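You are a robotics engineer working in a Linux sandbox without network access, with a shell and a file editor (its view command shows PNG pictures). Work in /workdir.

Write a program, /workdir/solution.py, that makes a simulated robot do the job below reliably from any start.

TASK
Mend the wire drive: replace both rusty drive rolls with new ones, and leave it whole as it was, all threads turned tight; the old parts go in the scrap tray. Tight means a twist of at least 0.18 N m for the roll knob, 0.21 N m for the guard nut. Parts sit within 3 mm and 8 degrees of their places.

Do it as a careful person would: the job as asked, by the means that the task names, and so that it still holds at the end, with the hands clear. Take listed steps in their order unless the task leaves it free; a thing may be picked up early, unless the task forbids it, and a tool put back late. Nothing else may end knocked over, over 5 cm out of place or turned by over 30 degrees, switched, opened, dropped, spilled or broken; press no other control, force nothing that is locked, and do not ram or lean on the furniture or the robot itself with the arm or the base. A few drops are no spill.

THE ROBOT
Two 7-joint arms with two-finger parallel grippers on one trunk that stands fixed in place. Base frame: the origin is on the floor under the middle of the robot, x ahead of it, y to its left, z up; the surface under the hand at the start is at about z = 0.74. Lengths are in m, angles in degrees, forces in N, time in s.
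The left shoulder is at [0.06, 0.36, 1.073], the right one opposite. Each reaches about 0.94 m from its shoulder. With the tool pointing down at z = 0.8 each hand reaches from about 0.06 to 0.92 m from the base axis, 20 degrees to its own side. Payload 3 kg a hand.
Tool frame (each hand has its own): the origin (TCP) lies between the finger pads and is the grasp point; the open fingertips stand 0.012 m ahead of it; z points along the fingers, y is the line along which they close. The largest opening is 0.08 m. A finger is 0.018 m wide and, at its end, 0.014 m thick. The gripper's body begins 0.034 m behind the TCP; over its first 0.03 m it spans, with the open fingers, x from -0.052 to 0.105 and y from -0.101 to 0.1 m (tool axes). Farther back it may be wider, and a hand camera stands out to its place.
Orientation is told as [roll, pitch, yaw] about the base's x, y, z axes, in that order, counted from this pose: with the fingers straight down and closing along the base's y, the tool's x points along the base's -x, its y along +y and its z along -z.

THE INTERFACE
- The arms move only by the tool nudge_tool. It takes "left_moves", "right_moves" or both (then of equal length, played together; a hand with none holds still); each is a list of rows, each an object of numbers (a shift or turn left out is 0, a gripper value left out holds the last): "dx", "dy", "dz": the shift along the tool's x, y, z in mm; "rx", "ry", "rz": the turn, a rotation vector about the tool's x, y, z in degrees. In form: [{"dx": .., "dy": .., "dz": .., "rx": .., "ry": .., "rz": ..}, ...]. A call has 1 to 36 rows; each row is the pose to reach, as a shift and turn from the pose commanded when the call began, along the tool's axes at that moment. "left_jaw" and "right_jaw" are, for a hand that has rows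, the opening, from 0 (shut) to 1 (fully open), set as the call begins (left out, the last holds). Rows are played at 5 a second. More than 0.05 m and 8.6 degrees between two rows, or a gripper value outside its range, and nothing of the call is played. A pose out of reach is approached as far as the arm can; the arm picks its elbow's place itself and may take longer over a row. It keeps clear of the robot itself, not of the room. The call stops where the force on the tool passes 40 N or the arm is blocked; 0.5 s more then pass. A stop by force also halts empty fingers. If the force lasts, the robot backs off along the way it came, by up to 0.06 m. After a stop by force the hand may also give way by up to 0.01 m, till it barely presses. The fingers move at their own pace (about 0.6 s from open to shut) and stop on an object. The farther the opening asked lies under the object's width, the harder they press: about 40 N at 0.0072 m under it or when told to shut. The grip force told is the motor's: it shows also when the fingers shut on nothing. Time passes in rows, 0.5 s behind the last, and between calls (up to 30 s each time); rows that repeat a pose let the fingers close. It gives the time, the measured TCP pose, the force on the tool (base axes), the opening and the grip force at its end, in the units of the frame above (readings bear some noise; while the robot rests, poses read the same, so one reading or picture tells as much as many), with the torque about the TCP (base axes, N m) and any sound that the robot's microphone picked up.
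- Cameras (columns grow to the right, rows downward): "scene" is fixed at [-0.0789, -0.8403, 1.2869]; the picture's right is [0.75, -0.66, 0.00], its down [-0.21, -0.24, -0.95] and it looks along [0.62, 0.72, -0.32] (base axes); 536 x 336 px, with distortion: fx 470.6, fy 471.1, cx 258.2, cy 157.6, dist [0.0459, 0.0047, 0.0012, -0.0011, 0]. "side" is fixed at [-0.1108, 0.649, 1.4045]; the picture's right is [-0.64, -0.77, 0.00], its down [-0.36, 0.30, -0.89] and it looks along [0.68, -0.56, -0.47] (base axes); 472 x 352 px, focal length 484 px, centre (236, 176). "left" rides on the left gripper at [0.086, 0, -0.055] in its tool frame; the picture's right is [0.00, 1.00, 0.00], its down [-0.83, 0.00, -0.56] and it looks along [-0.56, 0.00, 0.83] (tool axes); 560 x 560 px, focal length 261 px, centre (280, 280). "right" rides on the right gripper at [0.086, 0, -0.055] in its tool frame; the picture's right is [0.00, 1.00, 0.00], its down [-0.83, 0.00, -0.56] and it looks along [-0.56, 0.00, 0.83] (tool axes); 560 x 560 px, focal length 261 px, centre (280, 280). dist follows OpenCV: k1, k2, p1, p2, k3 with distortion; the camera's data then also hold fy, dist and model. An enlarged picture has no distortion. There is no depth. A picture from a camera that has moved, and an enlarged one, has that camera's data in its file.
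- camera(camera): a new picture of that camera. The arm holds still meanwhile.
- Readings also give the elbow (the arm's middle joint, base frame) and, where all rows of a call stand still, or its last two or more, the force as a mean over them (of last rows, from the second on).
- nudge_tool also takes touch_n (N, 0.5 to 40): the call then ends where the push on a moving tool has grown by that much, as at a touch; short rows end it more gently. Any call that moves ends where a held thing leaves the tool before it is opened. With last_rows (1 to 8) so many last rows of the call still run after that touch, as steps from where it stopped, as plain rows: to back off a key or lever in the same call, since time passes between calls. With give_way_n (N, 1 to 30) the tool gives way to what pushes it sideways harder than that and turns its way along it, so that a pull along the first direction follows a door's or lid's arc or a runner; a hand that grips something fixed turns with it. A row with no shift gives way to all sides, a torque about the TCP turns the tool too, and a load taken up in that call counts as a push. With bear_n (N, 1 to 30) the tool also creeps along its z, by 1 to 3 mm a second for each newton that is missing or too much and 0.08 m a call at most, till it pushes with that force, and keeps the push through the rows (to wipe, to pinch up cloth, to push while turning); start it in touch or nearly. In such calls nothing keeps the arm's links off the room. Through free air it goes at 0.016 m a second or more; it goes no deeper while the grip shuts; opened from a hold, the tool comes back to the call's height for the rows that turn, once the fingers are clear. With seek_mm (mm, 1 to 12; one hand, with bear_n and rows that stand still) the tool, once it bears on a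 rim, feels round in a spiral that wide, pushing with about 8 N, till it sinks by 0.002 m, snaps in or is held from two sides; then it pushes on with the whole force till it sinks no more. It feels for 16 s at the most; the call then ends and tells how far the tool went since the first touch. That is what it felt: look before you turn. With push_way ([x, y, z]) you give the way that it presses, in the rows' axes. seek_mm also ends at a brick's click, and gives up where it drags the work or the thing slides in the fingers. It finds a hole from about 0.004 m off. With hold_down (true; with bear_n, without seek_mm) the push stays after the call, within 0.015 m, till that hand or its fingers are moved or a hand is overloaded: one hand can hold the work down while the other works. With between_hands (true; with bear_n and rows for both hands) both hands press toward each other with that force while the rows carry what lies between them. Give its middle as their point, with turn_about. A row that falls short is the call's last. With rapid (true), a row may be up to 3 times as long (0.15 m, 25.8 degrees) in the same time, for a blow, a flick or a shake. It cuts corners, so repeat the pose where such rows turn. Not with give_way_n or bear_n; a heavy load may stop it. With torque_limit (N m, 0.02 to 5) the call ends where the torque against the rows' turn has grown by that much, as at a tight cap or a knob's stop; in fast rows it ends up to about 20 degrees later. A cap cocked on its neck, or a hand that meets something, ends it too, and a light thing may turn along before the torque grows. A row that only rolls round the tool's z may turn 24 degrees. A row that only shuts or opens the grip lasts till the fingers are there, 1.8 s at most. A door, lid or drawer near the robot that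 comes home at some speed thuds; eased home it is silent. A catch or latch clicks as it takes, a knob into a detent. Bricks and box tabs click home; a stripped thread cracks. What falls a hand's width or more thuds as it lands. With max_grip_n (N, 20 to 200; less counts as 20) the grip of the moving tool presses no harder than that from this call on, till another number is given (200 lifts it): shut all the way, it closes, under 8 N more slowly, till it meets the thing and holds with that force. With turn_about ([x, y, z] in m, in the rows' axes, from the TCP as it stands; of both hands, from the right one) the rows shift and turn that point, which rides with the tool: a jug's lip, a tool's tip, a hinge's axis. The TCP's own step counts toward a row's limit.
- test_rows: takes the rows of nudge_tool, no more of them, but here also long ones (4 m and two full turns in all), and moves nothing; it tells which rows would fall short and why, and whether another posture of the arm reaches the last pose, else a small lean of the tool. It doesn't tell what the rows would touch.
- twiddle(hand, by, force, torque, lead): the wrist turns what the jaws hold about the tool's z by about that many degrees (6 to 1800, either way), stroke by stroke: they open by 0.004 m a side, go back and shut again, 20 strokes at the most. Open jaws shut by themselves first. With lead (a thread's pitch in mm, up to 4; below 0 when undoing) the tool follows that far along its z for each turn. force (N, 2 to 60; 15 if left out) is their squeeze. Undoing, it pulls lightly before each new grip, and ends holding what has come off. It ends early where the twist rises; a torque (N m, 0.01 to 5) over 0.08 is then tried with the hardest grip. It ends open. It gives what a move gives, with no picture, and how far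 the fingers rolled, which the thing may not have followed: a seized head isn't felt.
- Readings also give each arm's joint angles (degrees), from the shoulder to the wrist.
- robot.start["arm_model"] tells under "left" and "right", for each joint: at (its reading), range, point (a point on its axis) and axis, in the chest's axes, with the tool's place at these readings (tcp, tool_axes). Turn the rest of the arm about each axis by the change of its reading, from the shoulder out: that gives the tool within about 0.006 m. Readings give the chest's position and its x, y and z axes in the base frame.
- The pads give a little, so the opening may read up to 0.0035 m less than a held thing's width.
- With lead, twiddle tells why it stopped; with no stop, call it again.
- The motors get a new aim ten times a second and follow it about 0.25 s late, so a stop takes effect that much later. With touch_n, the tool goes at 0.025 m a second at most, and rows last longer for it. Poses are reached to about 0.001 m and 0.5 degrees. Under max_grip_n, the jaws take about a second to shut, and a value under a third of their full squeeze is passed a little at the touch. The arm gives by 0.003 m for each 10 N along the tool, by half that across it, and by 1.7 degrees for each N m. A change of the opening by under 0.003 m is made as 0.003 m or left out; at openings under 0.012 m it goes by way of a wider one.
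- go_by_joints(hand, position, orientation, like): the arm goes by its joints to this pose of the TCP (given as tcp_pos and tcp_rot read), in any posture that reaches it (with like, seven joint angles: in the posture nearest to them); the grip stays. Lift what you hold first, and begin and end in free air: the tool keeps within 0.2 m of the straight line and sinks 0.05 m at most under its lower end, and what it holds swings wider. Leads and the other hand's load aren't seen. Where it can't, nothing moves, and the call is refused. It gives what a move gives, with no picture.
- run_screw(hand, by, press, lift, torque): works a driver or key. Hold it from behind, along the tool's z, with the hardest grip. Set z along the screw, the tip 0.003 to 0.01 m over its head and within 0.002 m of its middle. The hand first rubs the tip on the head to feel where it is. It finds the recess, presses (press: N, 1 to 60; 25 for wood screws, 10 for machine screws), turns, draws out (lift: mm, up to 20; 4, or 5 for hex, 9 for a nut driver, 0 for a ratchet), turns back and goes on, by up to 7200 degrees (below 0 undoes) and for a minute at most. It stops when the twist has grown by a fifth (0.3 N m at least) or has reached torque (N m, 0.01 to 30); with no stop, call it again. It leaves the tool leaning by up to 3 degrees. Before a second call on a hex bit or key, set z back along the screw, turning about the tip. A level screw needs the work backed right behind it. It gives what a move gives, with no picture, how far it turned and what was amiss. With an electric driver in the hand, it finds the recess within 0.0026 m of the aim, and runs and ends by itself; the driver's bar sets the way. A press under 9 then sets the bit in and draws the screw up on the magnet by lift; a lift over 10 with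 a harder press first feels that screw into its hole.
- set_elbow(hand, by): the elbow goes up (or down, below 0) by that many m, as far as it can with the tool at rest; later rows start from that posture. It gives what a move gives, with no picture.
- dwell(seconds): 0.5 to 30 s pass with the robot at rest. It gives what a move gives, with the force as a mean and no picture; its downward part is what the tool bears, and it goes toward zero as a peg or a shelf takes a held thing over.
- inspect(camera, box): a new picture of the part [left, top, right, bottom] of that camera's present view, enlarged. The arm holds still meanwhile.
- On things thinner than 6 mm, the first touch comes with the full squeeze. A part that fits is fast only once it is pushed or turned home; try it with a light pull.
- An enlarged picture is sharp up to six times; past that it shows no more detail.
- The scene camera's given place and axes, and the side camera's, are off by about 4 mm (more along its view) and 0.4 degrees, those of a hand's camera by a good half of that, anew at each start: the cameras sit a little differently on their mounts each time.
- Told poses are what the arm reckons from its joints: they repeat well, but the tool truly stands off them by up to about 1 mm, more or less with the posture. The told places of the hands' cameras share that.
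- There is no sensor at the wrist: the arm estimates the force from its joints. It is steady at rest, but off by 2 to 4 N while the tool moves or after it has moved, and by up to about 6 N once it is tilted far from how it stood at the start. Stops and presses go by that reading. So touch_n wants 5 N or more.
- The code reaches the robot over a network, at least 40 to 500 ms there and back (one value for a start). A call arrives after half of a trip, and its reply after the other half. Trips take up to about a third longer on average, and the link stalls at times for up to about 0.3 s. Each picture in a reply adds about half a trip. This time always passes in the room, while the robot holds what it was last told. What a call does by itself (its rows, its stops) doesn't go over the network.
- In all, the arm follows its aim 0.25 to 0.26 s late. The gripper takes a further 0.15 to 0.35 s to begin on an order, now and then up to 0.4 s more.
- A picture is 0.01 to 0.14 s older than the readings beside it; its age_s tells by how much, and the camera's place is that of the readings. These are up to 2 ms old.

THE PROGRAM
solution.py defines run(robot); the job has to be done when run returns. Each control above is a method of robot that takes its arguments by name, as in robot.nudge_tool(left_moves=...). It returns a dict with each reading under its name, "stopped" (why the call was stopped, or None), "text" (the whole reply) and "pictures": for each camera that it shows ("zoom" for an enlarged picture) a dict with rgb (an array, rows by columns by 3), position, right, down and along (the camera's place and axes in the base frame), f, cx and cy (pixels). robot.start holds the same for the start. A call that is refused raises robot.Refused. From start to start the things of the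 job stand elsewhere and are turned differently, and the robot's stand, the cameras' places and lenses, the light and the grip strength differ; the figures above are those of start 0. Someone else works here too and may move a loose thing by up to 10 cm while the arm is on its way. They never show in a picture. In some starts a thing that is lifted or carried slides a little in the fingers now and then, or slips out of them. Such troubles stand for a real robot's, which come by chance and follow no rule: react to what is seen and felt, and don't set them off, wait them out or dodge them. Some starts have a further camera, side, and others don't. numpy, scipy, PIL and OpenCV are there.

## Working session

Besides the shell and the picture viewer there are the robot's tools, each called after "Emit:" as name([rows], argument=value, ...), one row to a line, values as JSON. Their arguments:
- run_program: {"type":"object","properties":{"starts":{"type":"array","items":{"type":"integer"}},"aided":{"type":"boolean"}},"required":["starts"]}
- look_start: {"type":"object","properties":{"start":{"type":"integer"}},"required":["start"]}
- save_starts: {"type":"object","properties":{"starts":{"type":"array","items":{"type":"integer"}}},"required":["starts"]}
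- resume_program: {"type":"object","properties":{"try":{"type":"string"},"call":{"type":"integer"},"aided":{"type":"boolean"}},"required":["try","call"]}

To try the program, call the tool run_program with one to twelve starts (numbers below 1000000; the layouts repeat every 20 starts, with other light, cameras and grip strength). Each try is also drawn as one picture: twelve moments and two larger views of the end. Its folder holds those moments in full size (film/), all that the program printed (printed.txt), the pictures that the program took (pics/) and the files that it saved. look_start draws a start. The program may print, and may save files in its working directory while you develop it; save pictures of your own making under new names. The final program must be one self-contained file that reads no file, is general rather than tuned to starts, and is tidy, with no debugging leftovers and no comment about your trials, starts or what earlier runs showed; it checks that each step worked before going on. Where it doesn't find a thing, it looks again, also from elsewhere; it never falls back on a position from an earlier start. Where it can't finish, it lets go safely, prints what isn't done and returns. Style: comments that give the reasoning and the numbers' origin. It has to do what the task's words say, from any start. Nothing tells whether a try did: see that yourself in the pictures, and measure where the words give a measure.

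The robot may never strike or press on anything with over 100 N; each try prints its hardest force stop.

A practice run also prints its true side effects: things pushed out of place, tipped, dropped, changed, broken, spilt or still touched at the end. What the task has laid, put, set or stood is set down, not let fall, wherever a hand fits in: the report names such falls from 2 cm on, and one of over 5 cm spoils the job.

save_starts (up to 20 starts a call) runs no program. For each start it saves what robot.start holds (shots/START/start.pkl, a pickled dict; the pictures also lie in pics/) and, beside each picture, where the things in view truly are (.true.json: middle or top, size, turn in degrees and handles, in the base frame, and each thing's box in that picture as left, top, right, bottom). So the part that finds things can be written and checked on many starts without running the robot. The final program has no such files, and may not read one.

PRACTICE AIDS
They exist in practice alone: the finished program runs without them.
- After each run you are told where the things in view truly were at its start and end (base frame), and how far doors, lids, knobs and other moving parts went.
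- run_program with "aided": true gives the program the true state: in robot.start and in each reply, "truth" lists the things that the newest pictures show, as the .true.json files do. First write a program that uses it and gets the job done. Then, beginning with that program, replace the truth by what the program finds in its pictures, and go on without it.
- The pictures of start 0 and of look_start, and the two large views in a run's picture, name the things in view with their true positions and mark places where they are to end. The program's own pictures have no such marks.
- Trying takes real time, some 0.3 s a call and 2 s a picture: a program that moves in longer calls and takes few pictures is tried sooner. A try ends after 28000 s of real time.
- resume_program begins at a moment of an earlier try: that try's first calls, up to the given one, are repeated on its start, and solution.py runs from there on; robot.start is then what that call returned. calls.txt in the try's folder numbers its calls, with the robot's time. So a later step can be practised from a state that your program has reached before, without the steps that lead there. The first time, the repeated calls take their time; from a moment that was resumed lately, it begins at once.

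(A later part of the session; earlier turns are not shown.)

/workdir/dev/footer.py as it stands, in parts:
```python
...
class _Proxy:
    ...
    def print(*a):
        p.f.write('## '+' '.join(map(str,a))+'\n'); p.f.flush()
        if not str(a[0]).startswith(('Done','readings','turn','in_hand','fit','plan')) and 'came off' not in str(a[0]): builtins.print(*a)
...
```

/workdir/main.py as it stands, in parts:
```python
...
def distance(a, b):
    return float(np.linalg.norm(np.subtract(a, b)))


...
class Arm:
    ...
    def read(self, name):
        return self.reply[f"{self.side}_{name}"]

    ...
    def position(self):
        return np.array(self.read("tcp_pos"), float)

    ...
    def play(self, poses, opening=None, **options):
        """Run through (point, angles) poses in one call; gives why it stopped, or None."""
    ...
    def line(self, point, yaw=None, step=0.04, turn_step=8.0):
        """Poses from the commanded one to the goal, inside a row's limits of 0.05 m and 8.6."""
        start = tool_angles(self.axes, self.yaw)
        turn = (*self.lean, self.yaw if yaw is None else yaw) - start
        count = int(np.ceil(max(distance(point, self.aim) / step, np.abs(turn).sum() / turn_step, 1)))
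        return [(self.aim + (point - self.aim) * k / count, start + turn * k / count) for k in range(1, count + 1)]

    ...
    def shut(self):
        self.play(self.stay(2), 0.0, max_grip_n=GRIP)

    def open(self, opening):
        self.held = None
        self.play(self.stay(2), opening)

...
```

Emit:
run_program(starts=[101,102,103,104,105,106,107,108,109,110,111,112])

```text
start 101: the program ran to its end; ended at 1068 s after 559 calls; force stops 0; side effects: none; picture: runs/035_start101/film.png
truly, at the start (base frame, m): new drive roll middle [0.598, 0.189, 0.747], turned 21.0 degrees; new drive roll middle [0.773, 0.145, 0.747], turned -171.0 degrees; roll guard middle [0.666, -0.005, 0.812], turned -90.0 degrees; guard nut middle [0.666, -0.005, 0.844], turned -90.0 degrees; rusty drive roll middle [0.666, 0.034, 0.803], turned -90.0 degrees; rusty drive roll middle [0.666, -0.044, 0.803], turned -90.0 degrees; scrap tray top [0.646, -0.23, 0.744], turned -90.0 degrees; star knob middle [0.596, -0.363, 0.753], turned -90.0 degrees; stop pin middle [0.588, -0.436, 0.775], turned -90.0 degrees; stop pin middle [0.65, -0.436, 0.775], turned -90.0 degrees; scrap tray middle [0.646, -0.23, 0.755], turned -90.0 degrees; star knob middle [0.686, -0.363, 0.753], turned -90.0 degrees; stop pin middle [0.588, -0.494, 0.775], turned -90.0 degrees; stop pin middle [0.712, -0.436, 0.775], turned -90.0 degrees; stop pin middle [0.65, -0.494, 0.775], turned -90.0 degrees; stop pin middle [0.712, -0.494, 0.775], turned -90.0 degrees
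truly, at the end (base frame, m): new drive roll middle [0.666, 0.034, 0.803], turned 0.0 degrees; new drive roll middle [0.666, -0.044, 0.803], turned -90.0 degrees; roll guard middle [0.667, -0.004, 0.812], turned -90.0 degrees; guard nut middle [0.666, -0.005, 0.844], turned -50.0 degrees; rusty drive roll middle [0.639, -0.252, 0.751], turned -90.0 degrees; rusty drive roll middle [0.635, -0.204, 0.751], turned -90.0 degrees; scrap tray top [0.646, -0.23, 0.744], turned -90.0 degrees; stop pin middle [0.588, -0.494, 0.775], turned -90.0 degrees; stop pin middle [0.588, -0.436, 0.775], turned -90.0 degrees; stop pin middle [0.65, -0.494, 0.775], turned -90.0 degrees; stop pin middle [0.65, -0.436, 0.775], turned -90.0 degrees; star knob middle [0.596, -0.363, 0.753], turned -90.0 degrees
Done: find the parts
The guard nut came off the post after 6.2 turns.
Done: take off the guard nut
Done: take off the guard
The roll knob came off the left shaft after 6.3 turns.
Done: take off the left knob
Done: scrap the left rusty roll
The roll knob came off the right shaft after 6.3 turns.
Done: take off the right knob
Done: scrap the right rusty roll
The new roll does not look straight in the fingers; taking a fresh grip.
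Done: fit the right new roll
Done: fit the left new roll
The roll knob on the left shaft is tight: 0.41 N m.
Done: screw on the left knob
The roll knob on the right shaft is tight: 0.39 N m.
Done: screw on the right knob
Done: put back the guard
The guard nut on the post is tight: 0.41 N m.
Done: screw on the guard nut
Done: check the scrap tray

start 102: the program ran to its end; ended at 946 s after 494 calls; force stops 0; side effects: none; picture: runs/035_start102/film.png
truly, at the start (base frame, m): new drive roll middle [0.517, -0.011, 0.747], turned 3.0 degrees; new drive roll middle [0.677, 0.234, 0.747], turned 9.0 degrees; roll guard middle [0.666, -0.005, 0.812], turned -90.0 degrees; guard nut middle [0.666, -0.005, 0.844], turned -90.0 degrees; rusty drive roll middle [0.666, 0.034, 0.803], turned -90.0 degrees; rusty drive roll middle [0.666, -0.044, 0.803], turned -90.0 degrees; scrap tray top [0.646, -0.23, 0.744], turned -90.0 degrees; stop pin middle [0.588, -0.436, 0.775], turned -90.0 degrees; star knob middle [0.596, -0.363, 0.753], turned -90.0 degrees; stop pin middle [0.65, -0.436, 0.775], turned -90.0 degrees; stop pin middle [0.588, -0.494, 0.775], turned -90.0 degrees; scrap tray middle [0.646, -0.23, 0.755], turned -90.0 degrees; star knob middle [0.686, -0.363, 0.753], turned -90.0 degrees; stop pin middle [0.65, -0.494, 0.775], turned -90.0 degrees; stop pin middle [0.712, -0.436, 0.775], turned -90.0 degrees; stop pin middle [0.712, -0.494, 0.775], turned -90.0 degrees
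truly, at the end (base frame, m): new drive roll middle [0.666, -0.044, 0.803], turned 89.0 degrees; new drive roll middle [0.666, 0.034, 0.803], turned 0.0 degrees; roll guard middle [0.666, -0.004, 0.812], turned -90.0 degrees; guard nut middle [0.666, -0.005, 0.844], turned -38.0 degrees; rusty drive roll middle [0.636, -0.254, 0.751], turned -90.0 degrees; rusty drive roll middle [0.636, -0.202, 0.751], turned -89.0 degrees; scrap tray top [0.646, -0.23, 0.744], turned -90.0 degrees; stop pin middle [0.588, -0.494, 0.775], turned -90.0 degrees; stop pin middle [0.588, -0.436, 0.775], turned -90.0 degrees; stop pin middle [0.65, -0.494, 0.775], turned -90.0 degrees; stop pin middle [0.65, -0.436, 0.775], turned -90.0 degrees; star knob middle [0.596, -0.363, 0.753], turned -90.0 degrees
Done: find the parts
The guard nut came off the post after 6.2 turns.
Done: take off the guard nut
Done: take off the guard
The roll knob came off the left shaft after 6.3 turns.
Done: take off the left knob
Done: scrap the left rusty roll
The roll knob came off the right shaft after 6.0 turns.
Done: take off the right knob
Done: scrap the right rusty roll
Done: fit the right new roll
Done: fit the left new roll
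The roll knob on the left shaft is tight: 0.42 N m.
Done: screw on the left knob
The roll knob on the right shaft is tight: 0.38 N m.
Done: screw on the right knob
Done: put back the guard
The guard nut on the post is tight: 0.45 N m.
Done: screw on the guard nut
Done: check the scrap tray

start 103: the program ran to its end; ended at 936 s after 484 calls; force stops 0; side effects: none; picture: runs/035_start103/film.png
truly, at the start (base frame, m): new drive roll middle [0.47, 0.163, 0.747], turned -19.0 degrees; new drive roll middle [0.556, -0.002, 0.747], turned -168.0 degrees; roll guard middle [0.666, -0.005, 0.812], turned -90.0 degrees; guard nut middle [0.666, -0.005, 0.844], turned -90.0 degrees; rusty drive roll middle [0.666, 0.034, 0.803], turned -90.0 degrees; rusty drive roll middle [0.666, -0.044, 0.803], turned -90.0 degrees; scrap tray top [0.646, -0.23, 0.744], turned -90.0 degrees; scrap tray middle [0.646, -0.23, 0.755], turned -90.0 degrees; star knob middle [0.596, -0.363, 0.753], turned -90.0 degrees; star knob middle [0.686, -0.363, 0.753], turned -90.0 degrees; stop pin middle [0.588, -0.436, 0.775], turned -90.0 degrees; stop pin middle [0.65, -0.436, 0.775], turned -90.0 degrees; stop pin middle [0.712, -0.436, 0.775], turned -90.0 degrees; stop pin middle [0.588, -0.494, 0.775], turned -90.0 degrees; stop pin middle [0.774, -0.436, 0.775], turned -90.0 degrees; stop pin middle [0.65, -0.494, 0.775], turned -90.0 degrees
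truly, at the end (base frame, m): new drive roll middle [0.666, 0.035, 0.803], turned -1.0 degrees; new drive roll middle [0.666, -0.044, 0.803], turned -91.0 degrees; roll guard middle [0.665, -0.006, 0.812], turned -90.0 degrees; guard nut middle [0.666, -0.005, 0.844], turned -52.0 degrees; rusty drive roll middle [0.635, -0.253, 0.751], turned -89.0 degrees; rusty drive roll middle [0.635, -0.201, 0.751], turned -89.0 degrees; scrap tray top [0.646, -0.23, 0.744], turned -90.0 degrees; stop pin middle [0.588, -0.494, 0.775], turned -90.0 degrees; stop pin middle [0.588, -0.436, 0.775], turned -90.0 degrees; stop pin middle [0.65, -0.494, 0.775], turned -90.0 degrees; stop pin middle [0.65, -0.436, 0.775], turned -90.0 degrees; star knob middle [0.596, -0.363, 0.753], turned -90.0 degrees
Done: find the parts
The guard nut came off the post after 6.2 turns.
Done: take off the guard nut
Done: take off the guard
The roll knob came off the left shaft after 6.3 turns.
Done: take off the left knob
Done: scrap the left rusty roll
The roll knob came off the right shaft after 6.3 turns.
Done: take off the right knob
Done: scrap the right rusty roll
Done: fit the right new roll
Done: fit the left new roll
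The roll knob on the left shaft is tight: 0.40 N m.
Done: screw on the left knob
The roll knob on the right shaft is tight: 0.48 N m.
Done: screw on the right knob
Done: put back the guard
The guard nut on the post is tight: 0.45 N m.
Done: screw on the guard nut
Done: check the scrap tray

start 104: the program ran to its end; ended at 1214 s after 530 calls; force stops 0; side effects: none; picture: runs/035_start104/film.png
truly, at the start (base frame, m): new drive roll middle [0.698, 0.306, 0.747], turned -70.0 degrees; new drive roll middle [0.603, 0.275, 0.747], turned -63.0 degrees; roll guard middle [0.716, 0.095, 0.812], turned -90.0 degrees; guard nut middle [0.716, 0.095, 0.844], turned -90.0 degrees; rusty drive roll middle [0.716, 0.134, 0.803], turned -90.0 degrees; rusty drive roll middle [0.716, 0.056, 0.803], turned -90.0 degrees; scrap tray top [0.696, -0.13, 0.744], turned -90.0 degrees; scrap tray middle [0.696, -0.13, 0.755], turned -90.0 degrees; star knob middle [0.646, -0.263, 0.753], turned -90.0 degrees; stop pin middle [0.638, -0.336, 0.775], turned -90.0 degrees; star knob middle [0.736, -0.263, 0.753], turned -90.0 degrees; stop pin middle [0.7, -0.336, 0.775], turned -90.0 degrees; stop pin middle [0.762, -0.336, 0.775], turned -90.0 degrees; stop pin middle [0.638, -0.394, 0.775], turned -90.0 degrees; stop pin middle [0.7, -0.394, 0.775], turned -90.0 degrees; stop pin middle [0.824, -0.336, 0.775], turned -90.0 degrees
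truly, at the end (base frame, m): new drive roll middle [0.716, 0.134, 0.803], turned -89.0 degrees; new drive roll middle [0.716, 0.056, 0.803], turned -89.0 degrees; roll guard middle [0.715, 0.095, 0.812], turned -90.0 degrees; guard nut middle [0.716, 0.095, 0.844], turned -52.0 degrees; rusty drive roll middle [0.685, -0.156, 0.751], turned -91.0 degrees; rusty drive roll middle [0.685, -0.107, 0.751], turned -90.0 degrees; scrap tray top [0.696, -0.13, 0.744], turned -90.0 degrees; stop pin middle [0.638, -0.394, 0.775], turned -90.0 degrees
Done: find the parts
The guard nut came off the post after 6.2 turns.
Done: take off the guard nut
Done: take off the guard
The roll knob came off the left shaft after 6.3 turns.
Done: take off the left knob
Done: scrap the left rusty roll
The roll knob came off the right shaft after 6.3 turns.
Done: take off the right knob
Done: scrap the right rusty roll
Done: fit the right new roll
Done: fit the left new roll
The roll knob on the left shaft is tight: 0.39 N m.
Done: screw on the left knob
The roll knob on the right shaft is tight: 0.40 N m.
Done: screw on the right knob
Done: put back the guard
The guard nut on the post is tight: 0.49 N m.
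Done: screw on the guard nut
Done: check the scrap tray

start 105: the program ran to its end; ended at 995 s after 493 calls; force stops 0; side effects: none; picture: runs/035_start105/film.png
truly, at the start (base frame, m): new drive roll middle [0.614, 0.171, 0.747], turned -90.0 degrees; new drive roll middle [0.544, -0.016, 0.747], turned -119.0 degrees; roll guard middle [0.666, -0.055, 0.812], turned -90.0 degrees; guard nut middle [0.666, -0.055, 0.844], turned -90.0 degrees; rusty drive roll middle [0.666, -0.016, 0.803], turned -90.0 degrees; rusty drive roll middle [0.666, -0.094, 0.803], turned -90.0 degrees; scrap tray top [0.646, -0.28, 0.744], turned -90.0 degrees; scrap tray middle [0.646, -0.28, 0.755], turned -90.0 degrees; star knob middle [0.596, -0.413, 0.753], turned -90.0 degrees; stop pin middle [0.588, -0.486, 0.775], turned -90.0 degrees; star knob middle [0.686, -0.413, 0.753], turned -90.0 degrees; stop pin middle [0.65, -0.486, 0.775], turned -90.0 degrees; stop pin middle [0.588, -0.544, 0.775], turned -90.0 degrees; stop pin middle [0.712, -0.486, 0.775], turned -90.0 degrees; stop pin middle [0.65, -0.544, 0.775], turned -90.0 degrees
truly, at the end (base frame, m): new drive roll middle [0.666, -0.016, 0.803], turned 0.0 degrees; new drive roll middle [0.666, -0.094, 0.803], turned -1.0 degrees; roll guard middle [0.665, -0.056, 0.812], turned -90.0 degrees; guard nut middle [0.666, -0.055, 0.844], turned -47.0 degrees; rusty drive roll middle [0.635, -0.304, 0.751], turned -89.0 degrees; rusty drive roll middle [0.635, -0.252, 0.751], turned -90.0 degrees; scrap tray top [0.646, -0.28, 0.744], turned -90.0 degrees; stop pin middle [0.588, -0.544, 0.775], turned -90.0 degrees; stop pin middle [0.588, -0.486, 0.775], turned -90.0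 degrees; stop pin middle [0.65, -0.544, 0.775], turned -90.0 degrees; stop pin middle [0.65, -0.486, 0.775], turned -90.0 degrees; star knob middle [0.596, -0.413, 0.753], turned -90.0 degrees
Done: find the parts
The guard nut came off the post after 6.2 turns.
Done: take off the guard nut
Done: take off the guard
The roll knob came off the left shaft after 6.3 turns.
Done: take off the left knob
Done: scrap the left rusty roll
The roll knob came off the right shaft after 6.3 turns.
Done: take off the right knob
Done: scrap the right rusty roll
Done: fit the right new roll
Done: fit the left new roll
The roll knob on the left shaft is tight: 0.44 N m.
Done: screw on the left knob
The roll knob on the right shaft is tight: 0.28 N m.
Done: screw on the right knob
Done: put back the guard
The guard nut on the post is tight: 0.42 N m.
Done: screw on the guard nut
Done: check the scrap tray

start 106: the program ran to its end; ended at 931 s after 488 calls; force stops 0; side effects: none; picture: runs/035_start106/film.png
truly, at the start (base frame, m): new drive roll middle [0.688, 0.3, 0.747], turned 90.0 degrees; new drive roll middle [0.598, 0.26, 0.747], turned -103.0 degrees; roll guard middle [0.666, 0.095, 0.812], turned -90.0 degrees; guard nut middle [0.666, 0.095, 0.844], turned -90.0 degrees; rusty drive roll middle [0.666, 0.134, 0.803], turned -90.0 degrees; rusty drive roll middle [0.666, 0.056, 0.803], turned -90.0 degrees; scrap tray top [0.646, -0.13, 0.744], turned -90.0 degrees; stop pin middle [0.588, -0.336, 0.775], turned -90.0 degrees; star knob middle [0.596, -0.263, 0.753], turned -90.0 degrees; stop pin middle [0.65, -0.336, 0.775], turned -90.0 degrees; star knob middle [0.686, -0.263, 0.753], turned -90.0 degrees; stop pin middle [0.712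, -0.336, 0.775], turned -90.0 degrees; scrap tray middle [0.646, -0.13, 0.755], turned -90.0 degrees; stop pin middle [0.588, -0.394, 0.775], turned -90.0 degrees; stop pin middle [0.65, -0.394, 0.775], turned -90.0 degrees; stop pin middle [0.712, -0.394, 0.775], turned -90.0 degrees
truly, at the end (base frame, m): new drive roll middle [0.666, 0.134, 0.803], turned 90.0 degrees; new drive roll middle [0.666, 0.056, 0.803], turned -179.0 degrees; roll guard middle [0.666, 0.094, 0.812], turned -89.0 degrees; guard nut middle [0.666, 0.095, 0.844], turned -52.0 degrees; rusty drive roll middle [0.636, -0.151, 0.751], turned -91.0 degrees; rusty drive roll middle [0.635, -0.099, 0.751], turned -90.0 degrees; scrap tray top [0.646, -0.13, 0.744], turned -90.0 degrees; stop pin middle [0.588, -0.394, 0.775], turned -90.0 degrees; stop pin middle [0.588, -0.336, 0.775], turned -90.0 degrees
Done: find the parts
The guard nut came off the post after 6.2 turns.
Done: take off the guard nut
Done: take off the guard
The roll knob came off the left shaft after 6.3 turns.
Done: take off the left knob
Done: scrap the left rusty roll
The roll knob came off the right shaft after 6.3 turns.
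Done: take off the right knob
Done: scrap the right rusty roll
Done: fit the right new roll
Done: fit the left new roll
The roll knob on the left shaft is tight: 0.44 N m.
Done: screw on the left knob
The roll knob on the right shaft is tight: 0.40 N m.
Done: screw on the right knob
Done: put back the guard
The guard nut on the post is tight: 0.45 N m.
Done: screw on the guard nut
Done: check the scrap tray

start 107: the program ran to its end; ended at 980 s after 506 calls; force stops 0; side effects: none; picture: runs/035_start107/film.png
truly, at the start (base frame, m): new drive roll middle [0.777, 0.15, 0.747], turned 8.0 degrees; new drive roll middle [0.692, 0.121, 0.747], turned -151.0 degrees; roll guard middle [0.766, -0.055, 0.812], turned -90.0 degrees; guard nut middle [0.766, -0.055, 0.844], turned -90.0 degrees; rusty drive roll middle [0.766, -0.016, 0.803], turned -90.0 degrees; rusty drive roll middle [0.766, -0.094, 0.803], turned -90.0 degrees; scrap tray top [0.746, -0.28, 0.744], turned -90.0 degrees; scrap tray middle [0.746, -0.28, 0.755], turned -90.0 degrees; star knob middle [0.696, -0.413, 0.753], turned -90.0 degrees; stop pin middle [0.688, -0.486, 0.775], turned -90.0 degrees
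truly, at the end (base frame, m): new drive roll middle [0.766, -0.016, 0.803], turned -1.0 degrees; new drive roll middle [0.766, -0.094, 0.803], turned 179.0 degrees; roll guard middle [0.766, -0.054, 0.812], turned -90.0 degrees; guard nut middle [0.766, -0.055, 0.844], turned -48.0 degrees; rusty drive roll middle [0.735, -0.305, 0.751], turned -90.0 degrees; rusty drive roll middle [0.735, -0.252, 0.751], turned -89.0 degrees; scrap tray top [0.746, -0.28, 0.744], turned -90.0 degrees; stop pin middle [0.688, -0.544, 0.775], turned -90.0 degrees; stop pin middle [0.688, -0.486, 0.775], turned -90.0 degrees
Done: find the parts
The guard nut came off the post after 6.2 turns.
Done: take off the guard nut
Done: take off the guard
The roll knob came off the left shaft after 6.3 turns.
Done: take off the left knob
Done: scrap the left rusty roll
The roll knob came off the right shaft after 6.3 turns.
Done: take off the right knob
Done: scrap the right rusty roll
Done: fit the right new roll
Done: fit the left new roll
The roll knob on the left shaft is tight: 0.38 N m.
Done: screw on the left knob
The roll knob on the right shaft is tight: 0.41 N m.
Done: screw on the right knob
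Done: put back the guard
The guard nut on the post is tight: 0.51 N m.
Done: screw on the guard nut
Done: check the scrap tray

start 108: the program ran to its end; ended at 1034 s after 542 calls; force stops 0; side effects: none; picture: runs/035_start108/film.png
truly, at the start (base frame, m): new drive roll middle [0.647, 0.188, 0.747], turned 161.0 degrees; new drive roll middle [0.557, 0.049, 0.747], turned 100.0 degrees; roll guard middle [0.666, -0.005, 0.812], turned -90.0 degrees; guard nut middle [0.666, -0.005, 0.844], turned -90.0 degrees; rusty drive roll middle [0.666, 0.034, 0.803], turned -90.0 degrees; rusty drive roll middle [0.666, -0.044, 0.803], turned -90.0 degrees; scrap tray top [0.646, -0.23, 0.744], turned -90.0 degrees; star knob middle [0.596, -0.363, 0.753], turned -90.0 degrees; scrap tray middle [0.646, -0.23, 0.755], turned -90.0 degrees; stop pin middle [0.588, -0.436, 0.775], turned -90.0 degrees; stop pin middle [0.65, -0.436, 0.775], turned -90.0 degrees; star knob middle [0.686, -0.363, 0.753], turned -90.0 degrees; stop pin middle [0.588, -0.494, 0.775], turned -90.0 degrees; stop pin middle [0.712, -0.436, 0.775], turned -90.0 degrees; stop pin middle [0.65, -0.494, 0.775], turned -90.0 degrees; stop pin middle [0.712, -0.494, 0.775], turned -90.0 degrees
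truly, at the end (base frame, m): new drive roll middle [0.666, 0.034, 0.803], turned 179.0 degrees; new drive roll middle [0.666, -0.043, 0.803], turned 89.0 degrees; roll guard middle [0.666, -0.005, 0.812], turned -90.0 degrees; roll knob middle [0.666, 0.034, 0.818], turned -23.0 degrees; roll knob middle [0.666, -0.044, 0.818], turned 4.0 degrees; guard nut middle [0.666, -0.005, 0.844], turned -66.0 degrees; rusty drive roll middle [0.635, -0.255, 0.751], turned -89.0 degrees; rusty drive roll middle [0.635, -0.202, 0.751], turned -89.0 degrees; scrap tray top [0.646, -0.23, 0.744], turned -90.0 degrees; stop pin middle [0.588, -0.494, 0.775], turned -90.0 degrees; stop pin middle [0.588, -0.436, 0.775], turned -90.0 degrees; stop pin middle [0.65, -0.494, 0.775], turned -90.0 degrees; stop pin middle [0.65, -0.436, 0.775], turned -90.0 degrees; star knob middle [0.596, -0.363, 0.753], turned -90.0 degrees
Done: find the parts
The guard nut came off the post after 6.2 turns.
Done: take off the guard nut
Done: take off the guard
The roll knob came off the left shaft after 6.3 turns.
Done: take off the left knob
Done: scrap the left rusty roll
The roll knob came off the right shaft after 6.3 turns.
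Done: take off the right knob
Done: scrap the right rusty roll
Done: fit the right new roll
Done: fit the left new roll
The roll knob on the left shaft is tight: 0.30 N m.
Done: screw on the left knob
The roll knob on the right shaft is tight: 0.38 N m.
Done: screw on the right knob
Done: put back the guard
The guard nut on the post is tight: 0.48 N m.
Done: screw on the guard nut
Done: check the scrap tray

start 109: the program ran to its end; ended at 1010 s after 532 calls; force stops 0; side effects: none; picture: runs/035_start109/film.png
truly, at the start (base frame, m): new drive roll middle [0.618, 0.184, 0.747], turned 31.0 degrees; new drive roll middle [0.814, 0.207, 0.747], turned 42.0 degrees; roll guard middle [0.766, -0.005, 0.812], turned -90.0 degrees; guard nut middle [0.766, -0.005, 0.844], turned -90.0 degrees; rusty drive roll middle [0.766, 0.034, 0.803], turned -90.0 degrees; rusty drive roll middle [0.766, -0.044, 0.803], turned -90.0 degrees; scrap tray top [0.746, -0.23, 0.744], turned -90.0 degrees; scrap tray middle [0.746, -0.23, 0.755], turned -90.0 degrees; star knob middle [0.696, -0.363, 0.753], turned -90.0 degrees; stop pin middle [0.688, -0.436, 0.775], turned -90.0 degrees; star knob middle [0.786, -0.363, 0.753], turned -90.0 degrees; stop pin middle [0.75, -0.436, 0.775], turned -90.0 degrees; stop pin middle [0.812, -0.436, 0.775], turned -90.0 degrees; stop pin middle [0.688, -0.494, 0.775], turned -90.0 degrees; stop pin middle [0.75, -0.494, 0.775], turned -90.0 degrees; stop pin middle [0.874, -0.436, 0.775], turned -90.0 degrees
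truly, at the end (base frame, m): new drive roll middle [0.766, -0.043, 0.803], turned 1.0 degrees; new drive roll middle [0.766, 0.034, 0.803], turned 1.0 degrees; roll guard middle [0.767, -0.004, 0.812], turned -90.0 degrees; guard nut middle [0.766, -0.005, 0.844], turned -49.0 degrees; rusty drive roll middle [0.736, -0.255, 0.751], turned -91.0 degrees; rusty drive roll middle [0.737, -0.203, 0.751], turned -91.0 degrees; scrap tray top [0.746, -0.23, 0.744], turned -90.0 degrees; stop pin middle [0.688, -0.494, 0.775], turned -90.0 degrees
Done: find the parts
The guard nut came off the post after 6.2 turns.
Done: take off the guard nut
Done: take off the guard
The roll knob came off the left shaft after 6.3 turns.
Done: take off the left knob
Done: scrap the left rusty roll
The roll knob came off the right shaft after 6.3 turns.
Done: take off the right knob
Done: scrap the right rusty roll
The new roll does not look straight in the fingers; taking a fresh grip.
Done: fit the right new roll
Done: fit the left new roll
The roll knob on the left shaft is tight: 0.43 N m.
Done: screw on the left knob
The roll knob on the right shaft is tight: 0.43 N m.
Done: screw on the right knob
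Done: put back the guard
The guard nut on the post is tight: 0.49 N m.
Done: screw on the guard nut
Done: check the scrap tray

start 110: the program ran to its end; ended at 995 s after 498 calls; force stops 0; side effects: none; picture: runs/035_start110/film.png
truly, at the start (base frame, m): new drive roll middle [0.67, 0.137, 0.747], turned 31.0 degrees; new drive roll middle [0.51, -0.061, 0.747], turned 21.0 degrees; roll guard middle [0.716, -0.055, 0.812], turned -90.0 degrees; guard nut middle [0.716, -0.055, 0.844], turned -90.0 degrees; rusty drive roll middle [0.716, -0.016, 0.803], turned -90.0 degrees; rusty drive roll middle [0.716, -0.094, 0.803], turned -90.0 degrees; scrap tray top [0.696, -0.28, 0.744], turned -90.0 degrees; scrap tray middle [0.696, -0.28, 0.755], turned -90.0 degrees; star knob middle [0.646, -0.413, 0.753], turned -90.0 degrees; stop pin middle [0.638, -0.486, 0.775], turned -90.0 degrees; wire drive leaflet middle [0.984, 0.007, 0.873], turned -89.0 degrees; star knob middle [0.736, -0.413, 0.753], turned -90.0 degrees
truly, at the end (base frame, m): new drive roll middle [0.716, -0.015, 0.803], turned 179.0 degrees; new drive roll middle [0.716, -0.094, 0.803], turned -1.0 degrees; roll guard middle [0.716, -0.054, 0.812], turned -90.0 degrees; guard nut middle [0.716, -0.055, 0.844], turned -51.0 degrees; rusty drive roll middle [0.686, -0.303, 0.751], turned -89.0 degrees; rusty drive roll middle [0.686, -0.253, 0.751], turned -90.0 degrees; scrap tray top [0.696, -0.28, 0.744], turned -90.0 degrees; stop pin middle [0.638, -0.544, 0.775], turned -90.0 degrees; stop pin middle [0.638, -0.486, 0.775], turned -90.0 degrees; stop pin middle [0.7, -0.544, 0.775], turned -90.0 degrees
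Done: find the parts
The guard nut came off the post after 6.2 turns.
Done: take off the guard nut
Done: take off the guard
The roll knob came off the left shaft after 6.3 turns.
Done: take off the left knob
Done: scrap the left rusty roll
The roll knob came off the right shaft after 6.3 turns.
Done: take off the right knob
Done: scrap the right rusty roll
Done: fit the right new roll
Done: fit the left new roll
The roll knob on the left shaft is tight: 0.33 N m.
Done: screw on the left knob
The roll knob on the right shaft is tight: 0.40 N m.
Done: screw on the right knob
Done: put back the guard
The guard nut on the post is tight: 0.47 N m.
Done: screw on the guard nut
Done: check the scrap tray

start 111: the program ran to its end; ended at 1000 s after 503 calls; force stops 0; side effects: none; picture: runs/035_start111/film.png
truly, at the start (base frame, m): new drive roll middle [0.578, -0.023, 0.747], turned -92.0 degrees; new drive roll middle [0.688, 0.297, 0.747], turned -54.0 degrees; roll guard middle [0.666, 0.095, 0.812], turned -90.0 degrees; guard nut middle [0.666, 0.095, 0.844], turned -90.0 degrees; rusty drive roll middle [0.666, 0.134, 0.803], turned -90.0 degrees; rusty drive roll middle [0.666, 0.056, 0.803], turned -90.0 degrees; scrap tray top [0.646, -0.13, 0.744], turned -90.0 degrees; star knob middle [0.596, -0.263, 0.753], turned -90.0 degrees; stop pin middle [0.65, -0.336, 0.775], turned -90.0 degrees; star knob middle [0.686, -0.263, 0.753], turned -90.0 degrees; stop pin middle [0.588, -0.336, 0.775], turned -90.0 degrees; scrap tray middle [0.646, -0.13, 0.755], turned -90.0 degrees; stop pin middle [0.712, -0.336, 0.775], turned -90.0 degrees; stop pin middle [0.774, -0.336, 0.775], turned -90.0 degrees; stop pin middle [0.65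, -0.394, 0.775], turned -90.0 degrees; stop pin middle [0.588, -0.394, 0.775], turned -90.0 degrees
truly, at the end (base frame, m): new drive roll middle [0.666, 0.056, 0.803], turned 90.0 degrees; new drive roll middle [0.666, 0.134, 0.803], turned -90.0 degrees; roll guard middle [0.665, 0.095, 0.812], turned -90.0 degrees; guard nut middle [0.666, 0.095, 0.844], turned -49.0 degrees; rusty drive roll middle [0.639, -0.159, 0.751], turned -90.0 degrees; rusty drive roll middle [0.638, -0.113, 0.751], turned -90.0 degrees; scrap tray top [0.646, -0.13, 0.744], turned -90.0 degrees; stop pin middle [0.588, -0.394, 0.775], turned -90.0 degrees; stop pin middle [0.588, -0.336, 0.775], turned -90.0 degrees
Done: find the parts
The guard nut came off the post after 6.2 turns.
Done: take off the guard nut
Done: take off the guard
The roll knob came off the left shaft after 6.3 turns.
Done: take off the left knob
Done: scrap the left rusty roll
The roll knob came off the right shaft after 6.3 turns.
Done: take off the right knob
Done: scrap the right rusty roll
Done: fit the right new roll
Done: fit the left new roll
The roll knob on the left shaft is tight: 0.38 N m.
Done: screw on the left knob
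The roll knob on the right shaft is tight: 0.40 N m.
Done: screw on the right knob
Done: put back the guard
The guard nut on the post is tight: 0.44 N m.
Done: screw on the guard nut
Done: check the scrap tray

start 112: the program ran to its end; ended at 1061 s after 507 calls; force stops 0; side effects: none; picture: runs/035_start112/film.png
truly, at the start (base frame, m): new drive roll middle [0.586, -0.019, 0.747], turned -77.0 degrees; new drive roll middle [0.565, 0.148, 0.747], turned -77.0 degrees; roll guard middle [0.766, -0.005, 0.812], turned -90.0 degrees; guard nut middle [0.766, -0.005, 0.844], turned -90.0 degrees; rusty drive roll middle [0.766, 0.034, 0.803], turned -90.0 degrees; rusty drive roll middle [0.766, -0.044, 0.803], turned -90.0 degrees; scrap tray top [0.746, -0.23, 0.744], turned -90.0 degrees; star knob middle [0.696, -0.363, 0.753], turned -90.0 degrees; stop pin middle [0.688, -0.436, 0.775], turned -90.0 degrees; scrap tray middle [0.746, -0.23, 0.755], turned -90.0 degrees; stop pin middle [0.688, -0.494, 0.775], turned -90.0 degrees; stop pin middle [0.75, -0.436, 0.775], turned -90.0 degrees
truly, at the end (base frame, m): new drive roll middle [0.766, -0.043, 0.803], turned -91.0 degrees; new drive roll middle [0.766, 0.034, 0.803], turned -91.0 degrees; roll guard middle [0.766, -0.004, 0.812], turned -90.0 degrees; guard nut middle [0.766, -0.005, 0.844], turned -47.0 degrees; rusty drive roll middle [0.735, -0.256, 0.751], turned -90.0 degrees; rusty drive roll middle [0.736, -0.204, 0.751], turned -90.0 degrees; scrap tray top [0.746, -0.23, 0.744], turned -90.0 degrees; stop pin middle [0.688, -0.494, 0.775], turned -90.0 degrees
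Done: find the parts
The guard nut came off the post after 6.2 turns.
Done: take off the guard nut
Done: take off the guard
The roll knob came off the left shaft after 6.3 turns.
Done: take off the left knob
Done: scrap the left rusty roll
The roll knob came off the right shaft after 6.3 turns.
Done: take off the right knob
Done: scrap the right rusty roll
Done: fit the right new roll
Done: fit the left new roll
The roll knob on the left shaft is tight: 0.39 N m.
Done: screw on the left knob
The roll knob on the right shaft is tight: 0.45 N m.
Done: screw on the right knob
Done: put back the guard
The guard nut on the post is tight: 0.43 N m.
Done: screw on the guard nut
Done: check the scrap tray
```

View /workdir/runs/035_start105/film.png

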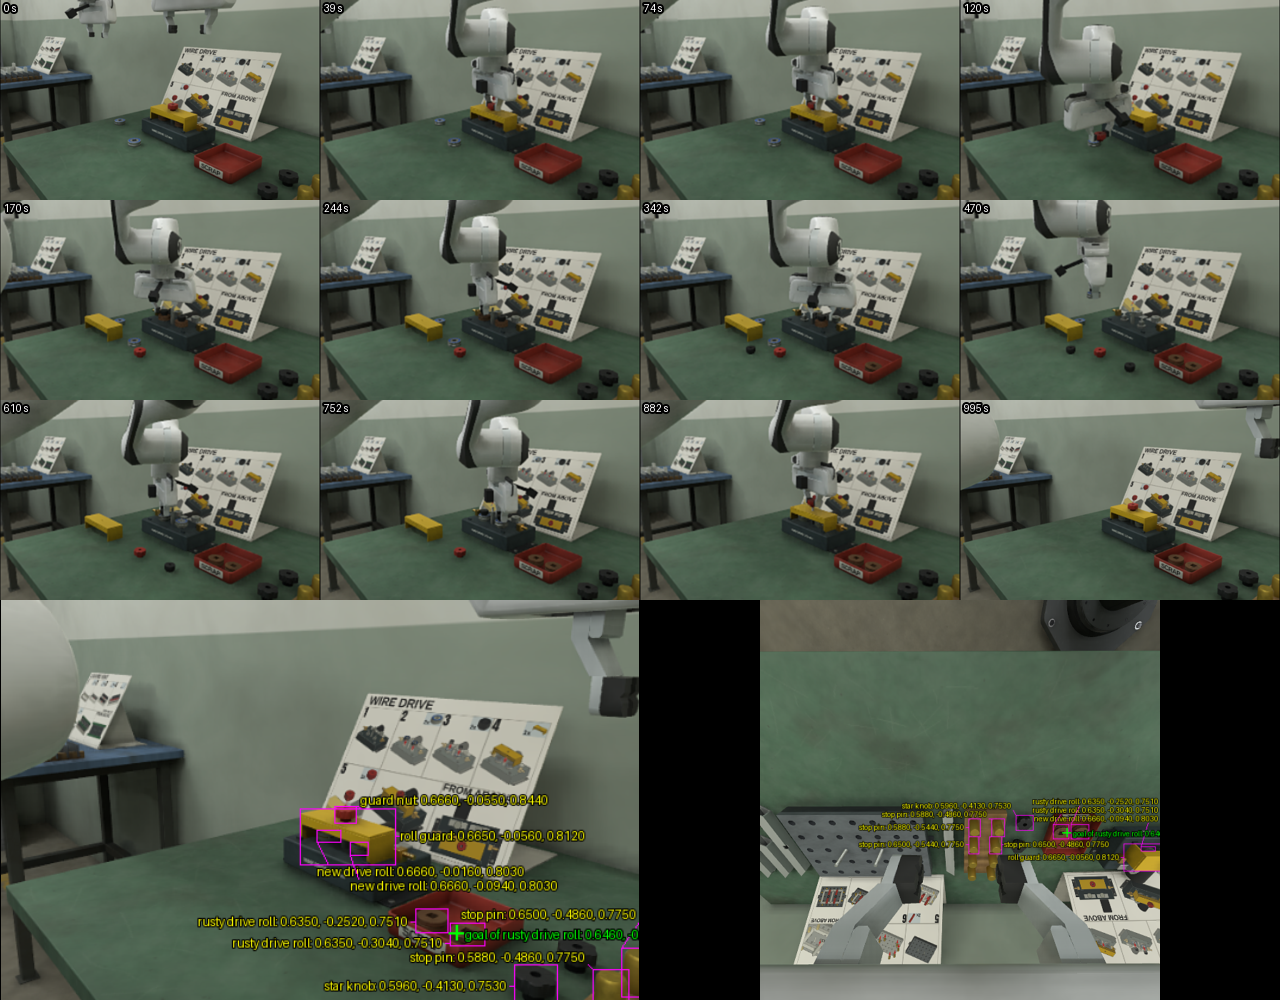

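```bash
cd /workdir && ls runs/035_start105 && head -c 1500 runs/035_start105/calls.txt && cat dev/x_phase.py && ls runs | grep ^031 && cat runs/031_start*/printed.txt | head -60
```

```text
calls.txt
film
film.png
pics
printed.txt
solution.py
1 1.3 s nudge_tool
2 2.6 s nudge_tool
3 2.8 s camera
4 3.4 s camera
5 4.8 s nudge_tool
6 7.9 s nudge_tool
7 10.3 s nudge_tool
8 10.6 s inspect
9 15.4 s nudge_tool
10 16.8 s nudge_tool
11 17.0 s inspect
12 20.3 s nudge_tool
13 20.6 s inspect
14 22.0 s nudge_tool
15 22.2 s inspect
16 23.7 s nudge_tool
17 23.9 s inspect
18 24.3 s inspect
19 25.7 s nudge_tool
20 25.9 s inspect
21 29.2 s nudge_tool
22 30.6 s nudge_tool
23 33.5 s nudge_tool
24 35.5 s nudge_tool
25 36.7 s nudge_tool
26 39.5 s nudge_tool
27 42.2 s nudge_tool
28 43.3 s nudge_tool
29 46.1 s nudge_tool
30 48.9 s nudge_tool
31 51.7 s nudge_tool
32 54.5 s nudge_tool
33 57.2 s nudge_tool
34 60.0 s nudge_tool
35 62.7 s nudge_tool
36 65.4 s nudge_tool
37 68.2 s nudge_tool
38 70.9 s nudge_tool
39 73.7 s nudge_tool
40 76.4 s nudge_tool
41 79.1 s nudge_tool
42 82.2 s nudge_tool
43 84.9 s nudge_tool
44 87.7 s nudge_tool
45 90.4 s nudge_tool
46 93.3 s nudge_tool
47 96.0 s nudge_tool
48 98.7 s nudge_tool
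49 101.5 s nudge_tool
50 104.2 s nudge_tool
51 107.0 s nudge_tool
52 109.7 s nudge_tool
53 112.4 s nudge_tool
54 113.5 s nudge_tool
55 115.7 s nudge_tool
56 118.8 s nudge_tool
57 120.3 s nudge_tool
58 124.6 s nudge_tool
59 125.9 s nudge_tool
60 127.4 s nudge_tool
61 129.0 s nudge_tool
62 130.9 s nudge_tool
63 132.1 s nudge_tool
64 133.2 s nudge_tool
65 136.4 s nudge_tool
66 138.4 s nudge_tool
67 141.3 s nudge_tool
68 143.5 s nudge_tool
69 144.9 s nudge_tool
70 149.3 s nudge_tool
71 150.9 s nudge_tool
72 152.2 s nudge_tool
73 153.8
def run(robot):
    job=Job(robot); job.survey(); rng=np.random.default_rng(1)
    def yaw_of(stud):
        r=robot.dwell(seconds=0.5); robot_t=r.get('truth',[])
        t=[t for t in robot_t if t['name']==stud.fastener.kind.name and distance(t['centre'][:2],stud.xy)<.01]
        return t[0]['yaw'] if t else np.nan
    def trial(stud,n):
        arm,part=stud.arm,stud.fastener; kind=part.kind
        job.measure(arm,part,job.cross_yaw(arm)); stud.xy=part.xy
        y0=yaw_of(stud); out=[]
        end,begin=job.stroke_ends(stud); z=part.top+kind.grip
        job.close_on(arm,part,end,kind.width+.01)
        for k in range(n):
            if k: job.swing_back(stud,z,end); arm.shut()
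            rest=[]
            a=rng.uniform(60,100); peak=[]
            for s in range(8):
                arm.play(arm.line(at(stud.xy,z),arm.yaw+2)); peak.append(arm.read('wrist_torque')[2])
            arm.play(arm.line(at(stud.xy,z+.0003),end+a,turn_step=21)); y1=yaw_of(stud)
            for i in range(3):
                job.swing_back(stud,z,begin)
                stopped=arm.play(arm.stay(2)+arm.line(at(stud.xy,z-.0005),end,turn_step=8),0.0,max_grip_n=GRIP,torque_limit=.3)
                y2=yaw_of(stud)
                if job.tighten(stud,z): break
            out.append('undo %.2f, %+.0f>%+.0f>%+.0f'%(min(np.convolve(peak,np.ones(2)/2,'valid')),*(nearest_turn(y-y0,360) for y in(y1,y2,yaw_of(stud)))))
        print('PHASE',kind.name,'F%.0f'%job.force,'; '.join(out))
        arm.rise(part.top)
    job.force=0
    trial(job.post,3)
    job.take_off(job.post.fastener,job.post); job.take_off(job.guard,job.post)
    for s in job.shafts: trial(s,3)
    job.stand_clear()
031_start22
031_start23
031_start47
031_start60
PHASE guard nut F0 undo 0.10, +80>-9>-21; undo -0.12, +64>-8>-20; undo -0.21, +31>-20>-26
PHASE roll knob F0 undo 0.12, +98>-15>-27; undo -0.15, +26>-26>-27; undo -0.30, +31>-13>-28
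PHASE roll knob F0 undo 0.07, +93>-15>-24; undo -0.26, +30>-26>-27; undo -0.20, +35>-22>-26
real 698
PHASE guard nut F0 undo -0.08, +77>-16>-23; undo -0.35, +63>-13>-20; undo -0.28, +32>-11>-25
PHASE roll knob F0 undo -0.06, +98>-15>-26; undo -0.26, +27>-27>-29; undo -0.41, +30>-27>-31
PHASE roll knob F0 undo -0.13, +93>-10>-23; undo -0.28, +31>-8>-26; undo -0.23, +36>-14>-25
real 738
PHASE guard nut F0 undo -0.04, +80>-28>-29; undo -0.55, +60>-20>-26; undo -0.47, +29>-4>-22
PHASE roll knob F0 undo 0.03, +98>-15>-29; undo -0.26, +25>-13>-29; undo -0.23, +30>-22>-28
PHASE roll knob F0 undo 0.00, +93>-15>-21; undo -0.28, +55>-24>-30; undo -0.28, +34>-23>-30
real 853
PHASE guard nut F0 undo -0.06, +79>-23>-28; undo -0.58, +61>-11>-22; undo -0.48, +30>-22>-27
Trying again, for the guard slipped out of the right hand.
PHASE roll knob F0 undo -0.06, +98>-16>-27; undo -0.34, +26>-27>-28; undo -0.25, +30>-25>-26
PHASE roll knob F0 undo -0.17, +94>-12>-21; undo -0.38, +55>-15>-25; undo -0.36, +36>-26>-27
real 662
```

```bash
cd /workdir && for s in 105 108 110; do echo == $s; awk '{d=$2-p; p=$2; if(d<1.45 && $4=="nudge_tool"){if(!n)f=$1; n++} else {if(n>=5) print "calls",f,"-",$1-1,"n",n,"t",$2; n=0}}' runs/035_start$s/calls.txt; done; grep -h "tight:" runs/0{29,30,35}_start*/printed.txt | awk '{print $3, $(NF-2)}' | sort | uniq -c
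```

```text
== 105
calls 305 - 310 n 6 t 653.2
calls 369 - 408 n 40 t 827.0
calls 478 - 484 n 7 t 983.0
== 108
calls 357 - 395 n 39 t 739.6
calls 456 - 463 n 8 t 882.3
calls 528 - 536 n 9 t 1026.8
== 110
calls 312 - 348 n 37 t 687.1
calls 407 - 412 n 6 t 825.0
calls 481 - 489 n 9 t 983.1
      1 knob 0.28
      1 knob 0.30
      3 knob 0.33
      1 knob 0.35
      1 knob 0.36
     12 knob 0.38
      7 knob 0.39
     10 knob 0.40
      6 knob 0.41
      4 knob 0.42
      4 knob 0.43
      3 knob 0.44
      3 knob 0.45
      3 knob 0.46
      2 knob 0.48
      1 knob 0.49
      1 nut 0.37
      1 nut 0.41
      2 nut 0.42
      3 nut 0.43
      3 nut 0.44
      5 nut 0.45
      5 nut 0.46
      3 nut 0.47
      2 nut 0.48
      2 nut 0.49
      3 nut 0.51
      1 nut 0.52
```

```bash
cd /workdir && sed -n '405,412p' runs/035_start105/calls.txt && sed -n '392,398p' runs/035_start108/calls.txt && cat > dev/x_twist.py <<'EOF'


def run(robot):
    st=robot.start
    arms=[Arm(robot,'left'),Arm(robot,'right')]
    arm=min(arms,key=lambda a:a.position[2]); p=arm.position
    print(arm.side,p,arm.yaw,arm.read('opening'))
    def ky():
        t=[t for t in robot.dwell(seconds=.5).get('truth',[]) if t['name']=='roll knob' and distance(t['centre'][:2],p[:2])<.01]
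        return t[0]['yaw'] if t else np.nan
    arm.open(0.034)
    robot.camera(camera=arm.side)
    y0=arm.yaw
    arm.play(arm.line(p,y0+110,turn_step=21))
    arm.play(arm.line(p,arm.yaw-6))
    rest=[]
    for i in range(10):
        arm.play(arm.line(p,arm.yaw-3)); rest.append(arm.read('wrist_torque')[2])
    print('rest',np.round(rest,2),np.mean(rest))
    k0=ky(); arm.shut(); out=[]
    for i in range(20):
        arm.play(arm.line(p,arm.yaw-3)); out.append(arm.read('wrist_torque')[2]-np.mean(rest))
    print('twist',np.round(out,2),'plateau',np.mean(out[4:]),'knob yaw',k0,ky(),'grip',arm.read('grasp_force'))
    arm.open(0.034)
    rest=[]
    for i in range(4):
        arm.play(arm.line(p,arm.yaw-3)); rest.append(arm.read('wrist_torque')[2])
    print('rest after',np.round(rest,2),np.mean(rest))
EOF
cat main.py dev/x_twist.py > solution.py
```

```text
405 820.3 s nudge_tool
406 821.6 s nudge_tool
407 823.0 s nudge_tool
408 824.4 s nudge_tool
409 827.0 s nudge_tool
410 828.1 s nudge_tool
411 828.3 s inspect
412 829.7 s nudge_tool
392 735.6 s nudge_tool
393 736.5 s nudge_tool
394 737.3 s nudge_tool
395 738.1 s nudge_tool
396 739.6 s nudge_tool
397 740.8 s nudge_tool
398 742.7 s nudge_tool
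```

Emit:
resume_program(try="035_start105", call=408, aided=true)

```text
start 105: the program ran to its end; ended at 867 s after 42 calls; force stops 0; side effects: none; picture: runs/036_start105/film.png
truly, at the start (base frame, m): new drive roll middle [0.614, 0.171, 0.747], turned -90.0 degrees; new drive roll middle [0.544, -0.016, 0.747], turned -119.0 degrees; roll guard middle [0.666, -0.055, 0.812], turned -90.0 degrees; guard nut middle [0.666, -0.055, 0.844], turned -90.0 degrees; rusty drive roll middle [0.666, -0.016, 0.803], turned -90.0 degrees; rusty drive roll middle [0.666, -0.094, 0.803], turned -90.0 degrees; scrap tray top [0.646, -0.28, 0.744], turned -90.0 degrees; scrap tray middle [0.646, -0.28, 0.755], turned -90.0 degrees; star knob middle [0.596, -0.413, 0.753], turned -90.0 degrees; stop pin middle [0.588, -0.486, 0.775], turned -90.0 degrees; star knob middle [0.686, -0.413, 0.753], turned -90.0 degrees; stop pin middle [0.65, -0.486, 0.775], turned -90.0 degrees; stop pin middle [0.588, -0.544, 0.775], turned -90.0 degrees; stop pin middle [0.712, -0.486, 0.775], turned -90.0 degrees; stop pin middle [0.65, -0.544, 0.775], turned -90.0 degrees
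truly, at the end (base frame, m): new drive roll middle [0.666, -0.016, 0.803], turned 0.0 degrees; new drive roll middle [0.666, -0.094, 0.803], turned -1.0 degrees; roll guard middle [0.521, 0.13, 0.762], turned -90.0 degrees; roll knob middle [0.666, -0.016, 0.818], turned -28.0 degrees; roll knob middle [0.666, -0.094, 0.818], turned -25.0 degrees; guard nut middle [0.51, -0.091, 0.75], turned -90.0 degrees; rusty drive roll middle [0.635, -0.304, 0.751], turned -89.0 degrees; rusty drive roll middle [0.635, -0.252, 0.751], turned -90.0 degrees; scrap tray top [0.646, -0.28, 0.744], turned -90.0 degrees; scrap tray middle [0.646, -0.28, 0.755], turned -90.0 degrees; wire drive leaflet middle [0.922, -0.015, 0.873], turned -88.0 degrees; star knob middle [0.686, -0.413, 0.753], turned -90.0 degrees; star knob middle [0.596, -0.413, 0.753], turned -90.0 degrees; stop pin middle [0.65, -0.486, 0.775], turned -90.0 degrees; stop pin middle [0.712, -0.486, 0.775], turned -90.0 degrees; stop pin middle [0.588, -0.486, 0.775], turned -90.0 degrees
right [ 0.6663 -0.0934  0.9025] 32.6 0.0338
rest [ 0.03 -0.08  0.02  0.   -0.05  0.09 -0.06 -0.08 -0.02  0.02] -0.013000000000000003
twist [ 0.08 -0.02 -0.02  0.02  0.    0.07 -0.02 -0.03  0.05  0.11  0.12 -0.02
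 -0.19  0.01 -0.09  0.04 -0.06  0.01  0.07  0.04] plateau 0.009875000000000002 knob yaw -25.0 -25.0 grip 24.6
rest after [-0.08  0.07 -0.07  0.01] -0.0175
```

```bash
cd /workdir && sed -i 's/^    y0=arm.yaw$/    p=at(p,0.826); arm.move(at(p,0.84)); arm.lower(0.826,10); print("down",arm.position); y0=arm.yaw/' dev/x_twist.py && cat main.py dev/x_twist.py > solution.py
```

```text
(no output)
```

Emit:
resume_program(try="035_start105", call=408, aided=true)

```text
start 105: the program ran to its end; ended at 870 s after 44 calls; force stops 0; side effects: none; picture: runs/037_start105/film.png
truly, at the start (base frame, m): new drive roll middle [0.614, 0.171, 0.747], turned -90.0 degrees; new drive roll middle [0.544, -0.016, 0.747], turned -119.0 degrees; roll guard middle [0.666, -0.055, 0.812], turned -90.0 degrees; guard nut middle [0.666, -0.055, 0.844], turned -90.0 degrees; rusty drive roll middle [0.666, -0.016, 0.803], turned -90.0 degrees; rusty drive roll middle [0.666, -0.094, 0.803], turned -90.0 degrees; scrap tray top [0.646, -0.28, 0.744], turned -90.0 degrees; scrap tray middle [0.646, -0.28, 0.755], turned -90.0 degrees; star knob middle [0.596, -0.413, 0.753], turned -90.0 degrees; stop pin middle [0.588, -0.486, 0.775], turned -90.0 degrees; star knob middle [0.686, -0.413, 0.753], turned -90.0 degrees; stop pin middle [0.65, -0.486, 0.775], turned -90.0 degrees; stop pin middle [0.588, -0.544, 0.775], turned -90.0 degrees; stop pin middle [0.712, -0.486, 0.775], turned -90.0 degrees; stop pin middle [0.65, -0.544, 0.775], turned -90.0 degrees
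truly, at the end (base frame, m): new drive roll middle [0.666, -0.016, 0.803], turned 0.0 degrees; new drive roll middle [0.666, -0.094, 0.803], turned -1.0 degrees; roll guard middle [0.521, 0.13, 0.762], turned -90.0 degrees; roll knob middle [0.666, -0.016, 0.818], turned -28.0 degrees; roll knob middle [0.666, -0.094, 0.818], turned -27.0 degrees; guard nut middle [0.51, -0.091, 0.75], turned -90.0 degrees; rusty drive roll middle [0.635, -0.304, 0.751], turned -89.0 degrees; rusty drive roll middle [0.635, -0.252, 0.751], turned -90.0 degrees; scrap tray top [0.646, -0.28, 0.744], turned -90.0 degrees; scrap tray middle [0.646, -0.28, 0.755], turned -90.0 degrees; wire drive leaflet middle [0.922, -0.015, 0.873], turned -88.0 degrees; star knob middle [0.686, -0.413, 0.753], turned -90.0 degrees; star knob middle [0.596, -0.413, 0.753], turned -90.0 degrees; stop pin middle [0.65, -0.486, 0.775], turned -90.0 degrees; stop pin middle [0.712, -0.486, 0.775], turned -90.0 degrees; stop pin middle [0.588, -0.486, 0.775], turned -90.0 degrees
right [ 0.6663 -0.0934  0.9025] 32.6 0.0338
down [ 0.6657 -0.0931  0.8265]
rest [-0.05  0.02 -0.14 -0.07 -0.05 -0.11 -0.01 -0.02 -0.03  0.06] -0.04000000000000001
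twist [0.52 0.37 0.33 0.36 0.34 0.14 0.14 0.17 0.43 0.5  0.57 0.37 0.33 0.44
 0.15 0.16 0.09 0.15 0.28 0.41] plateau 0.291875 knob yaw -25.0 -27.0 grip 31.9
rest after [-0.06  0.04 -0.09 -0.01] -0.029999999999999995
```

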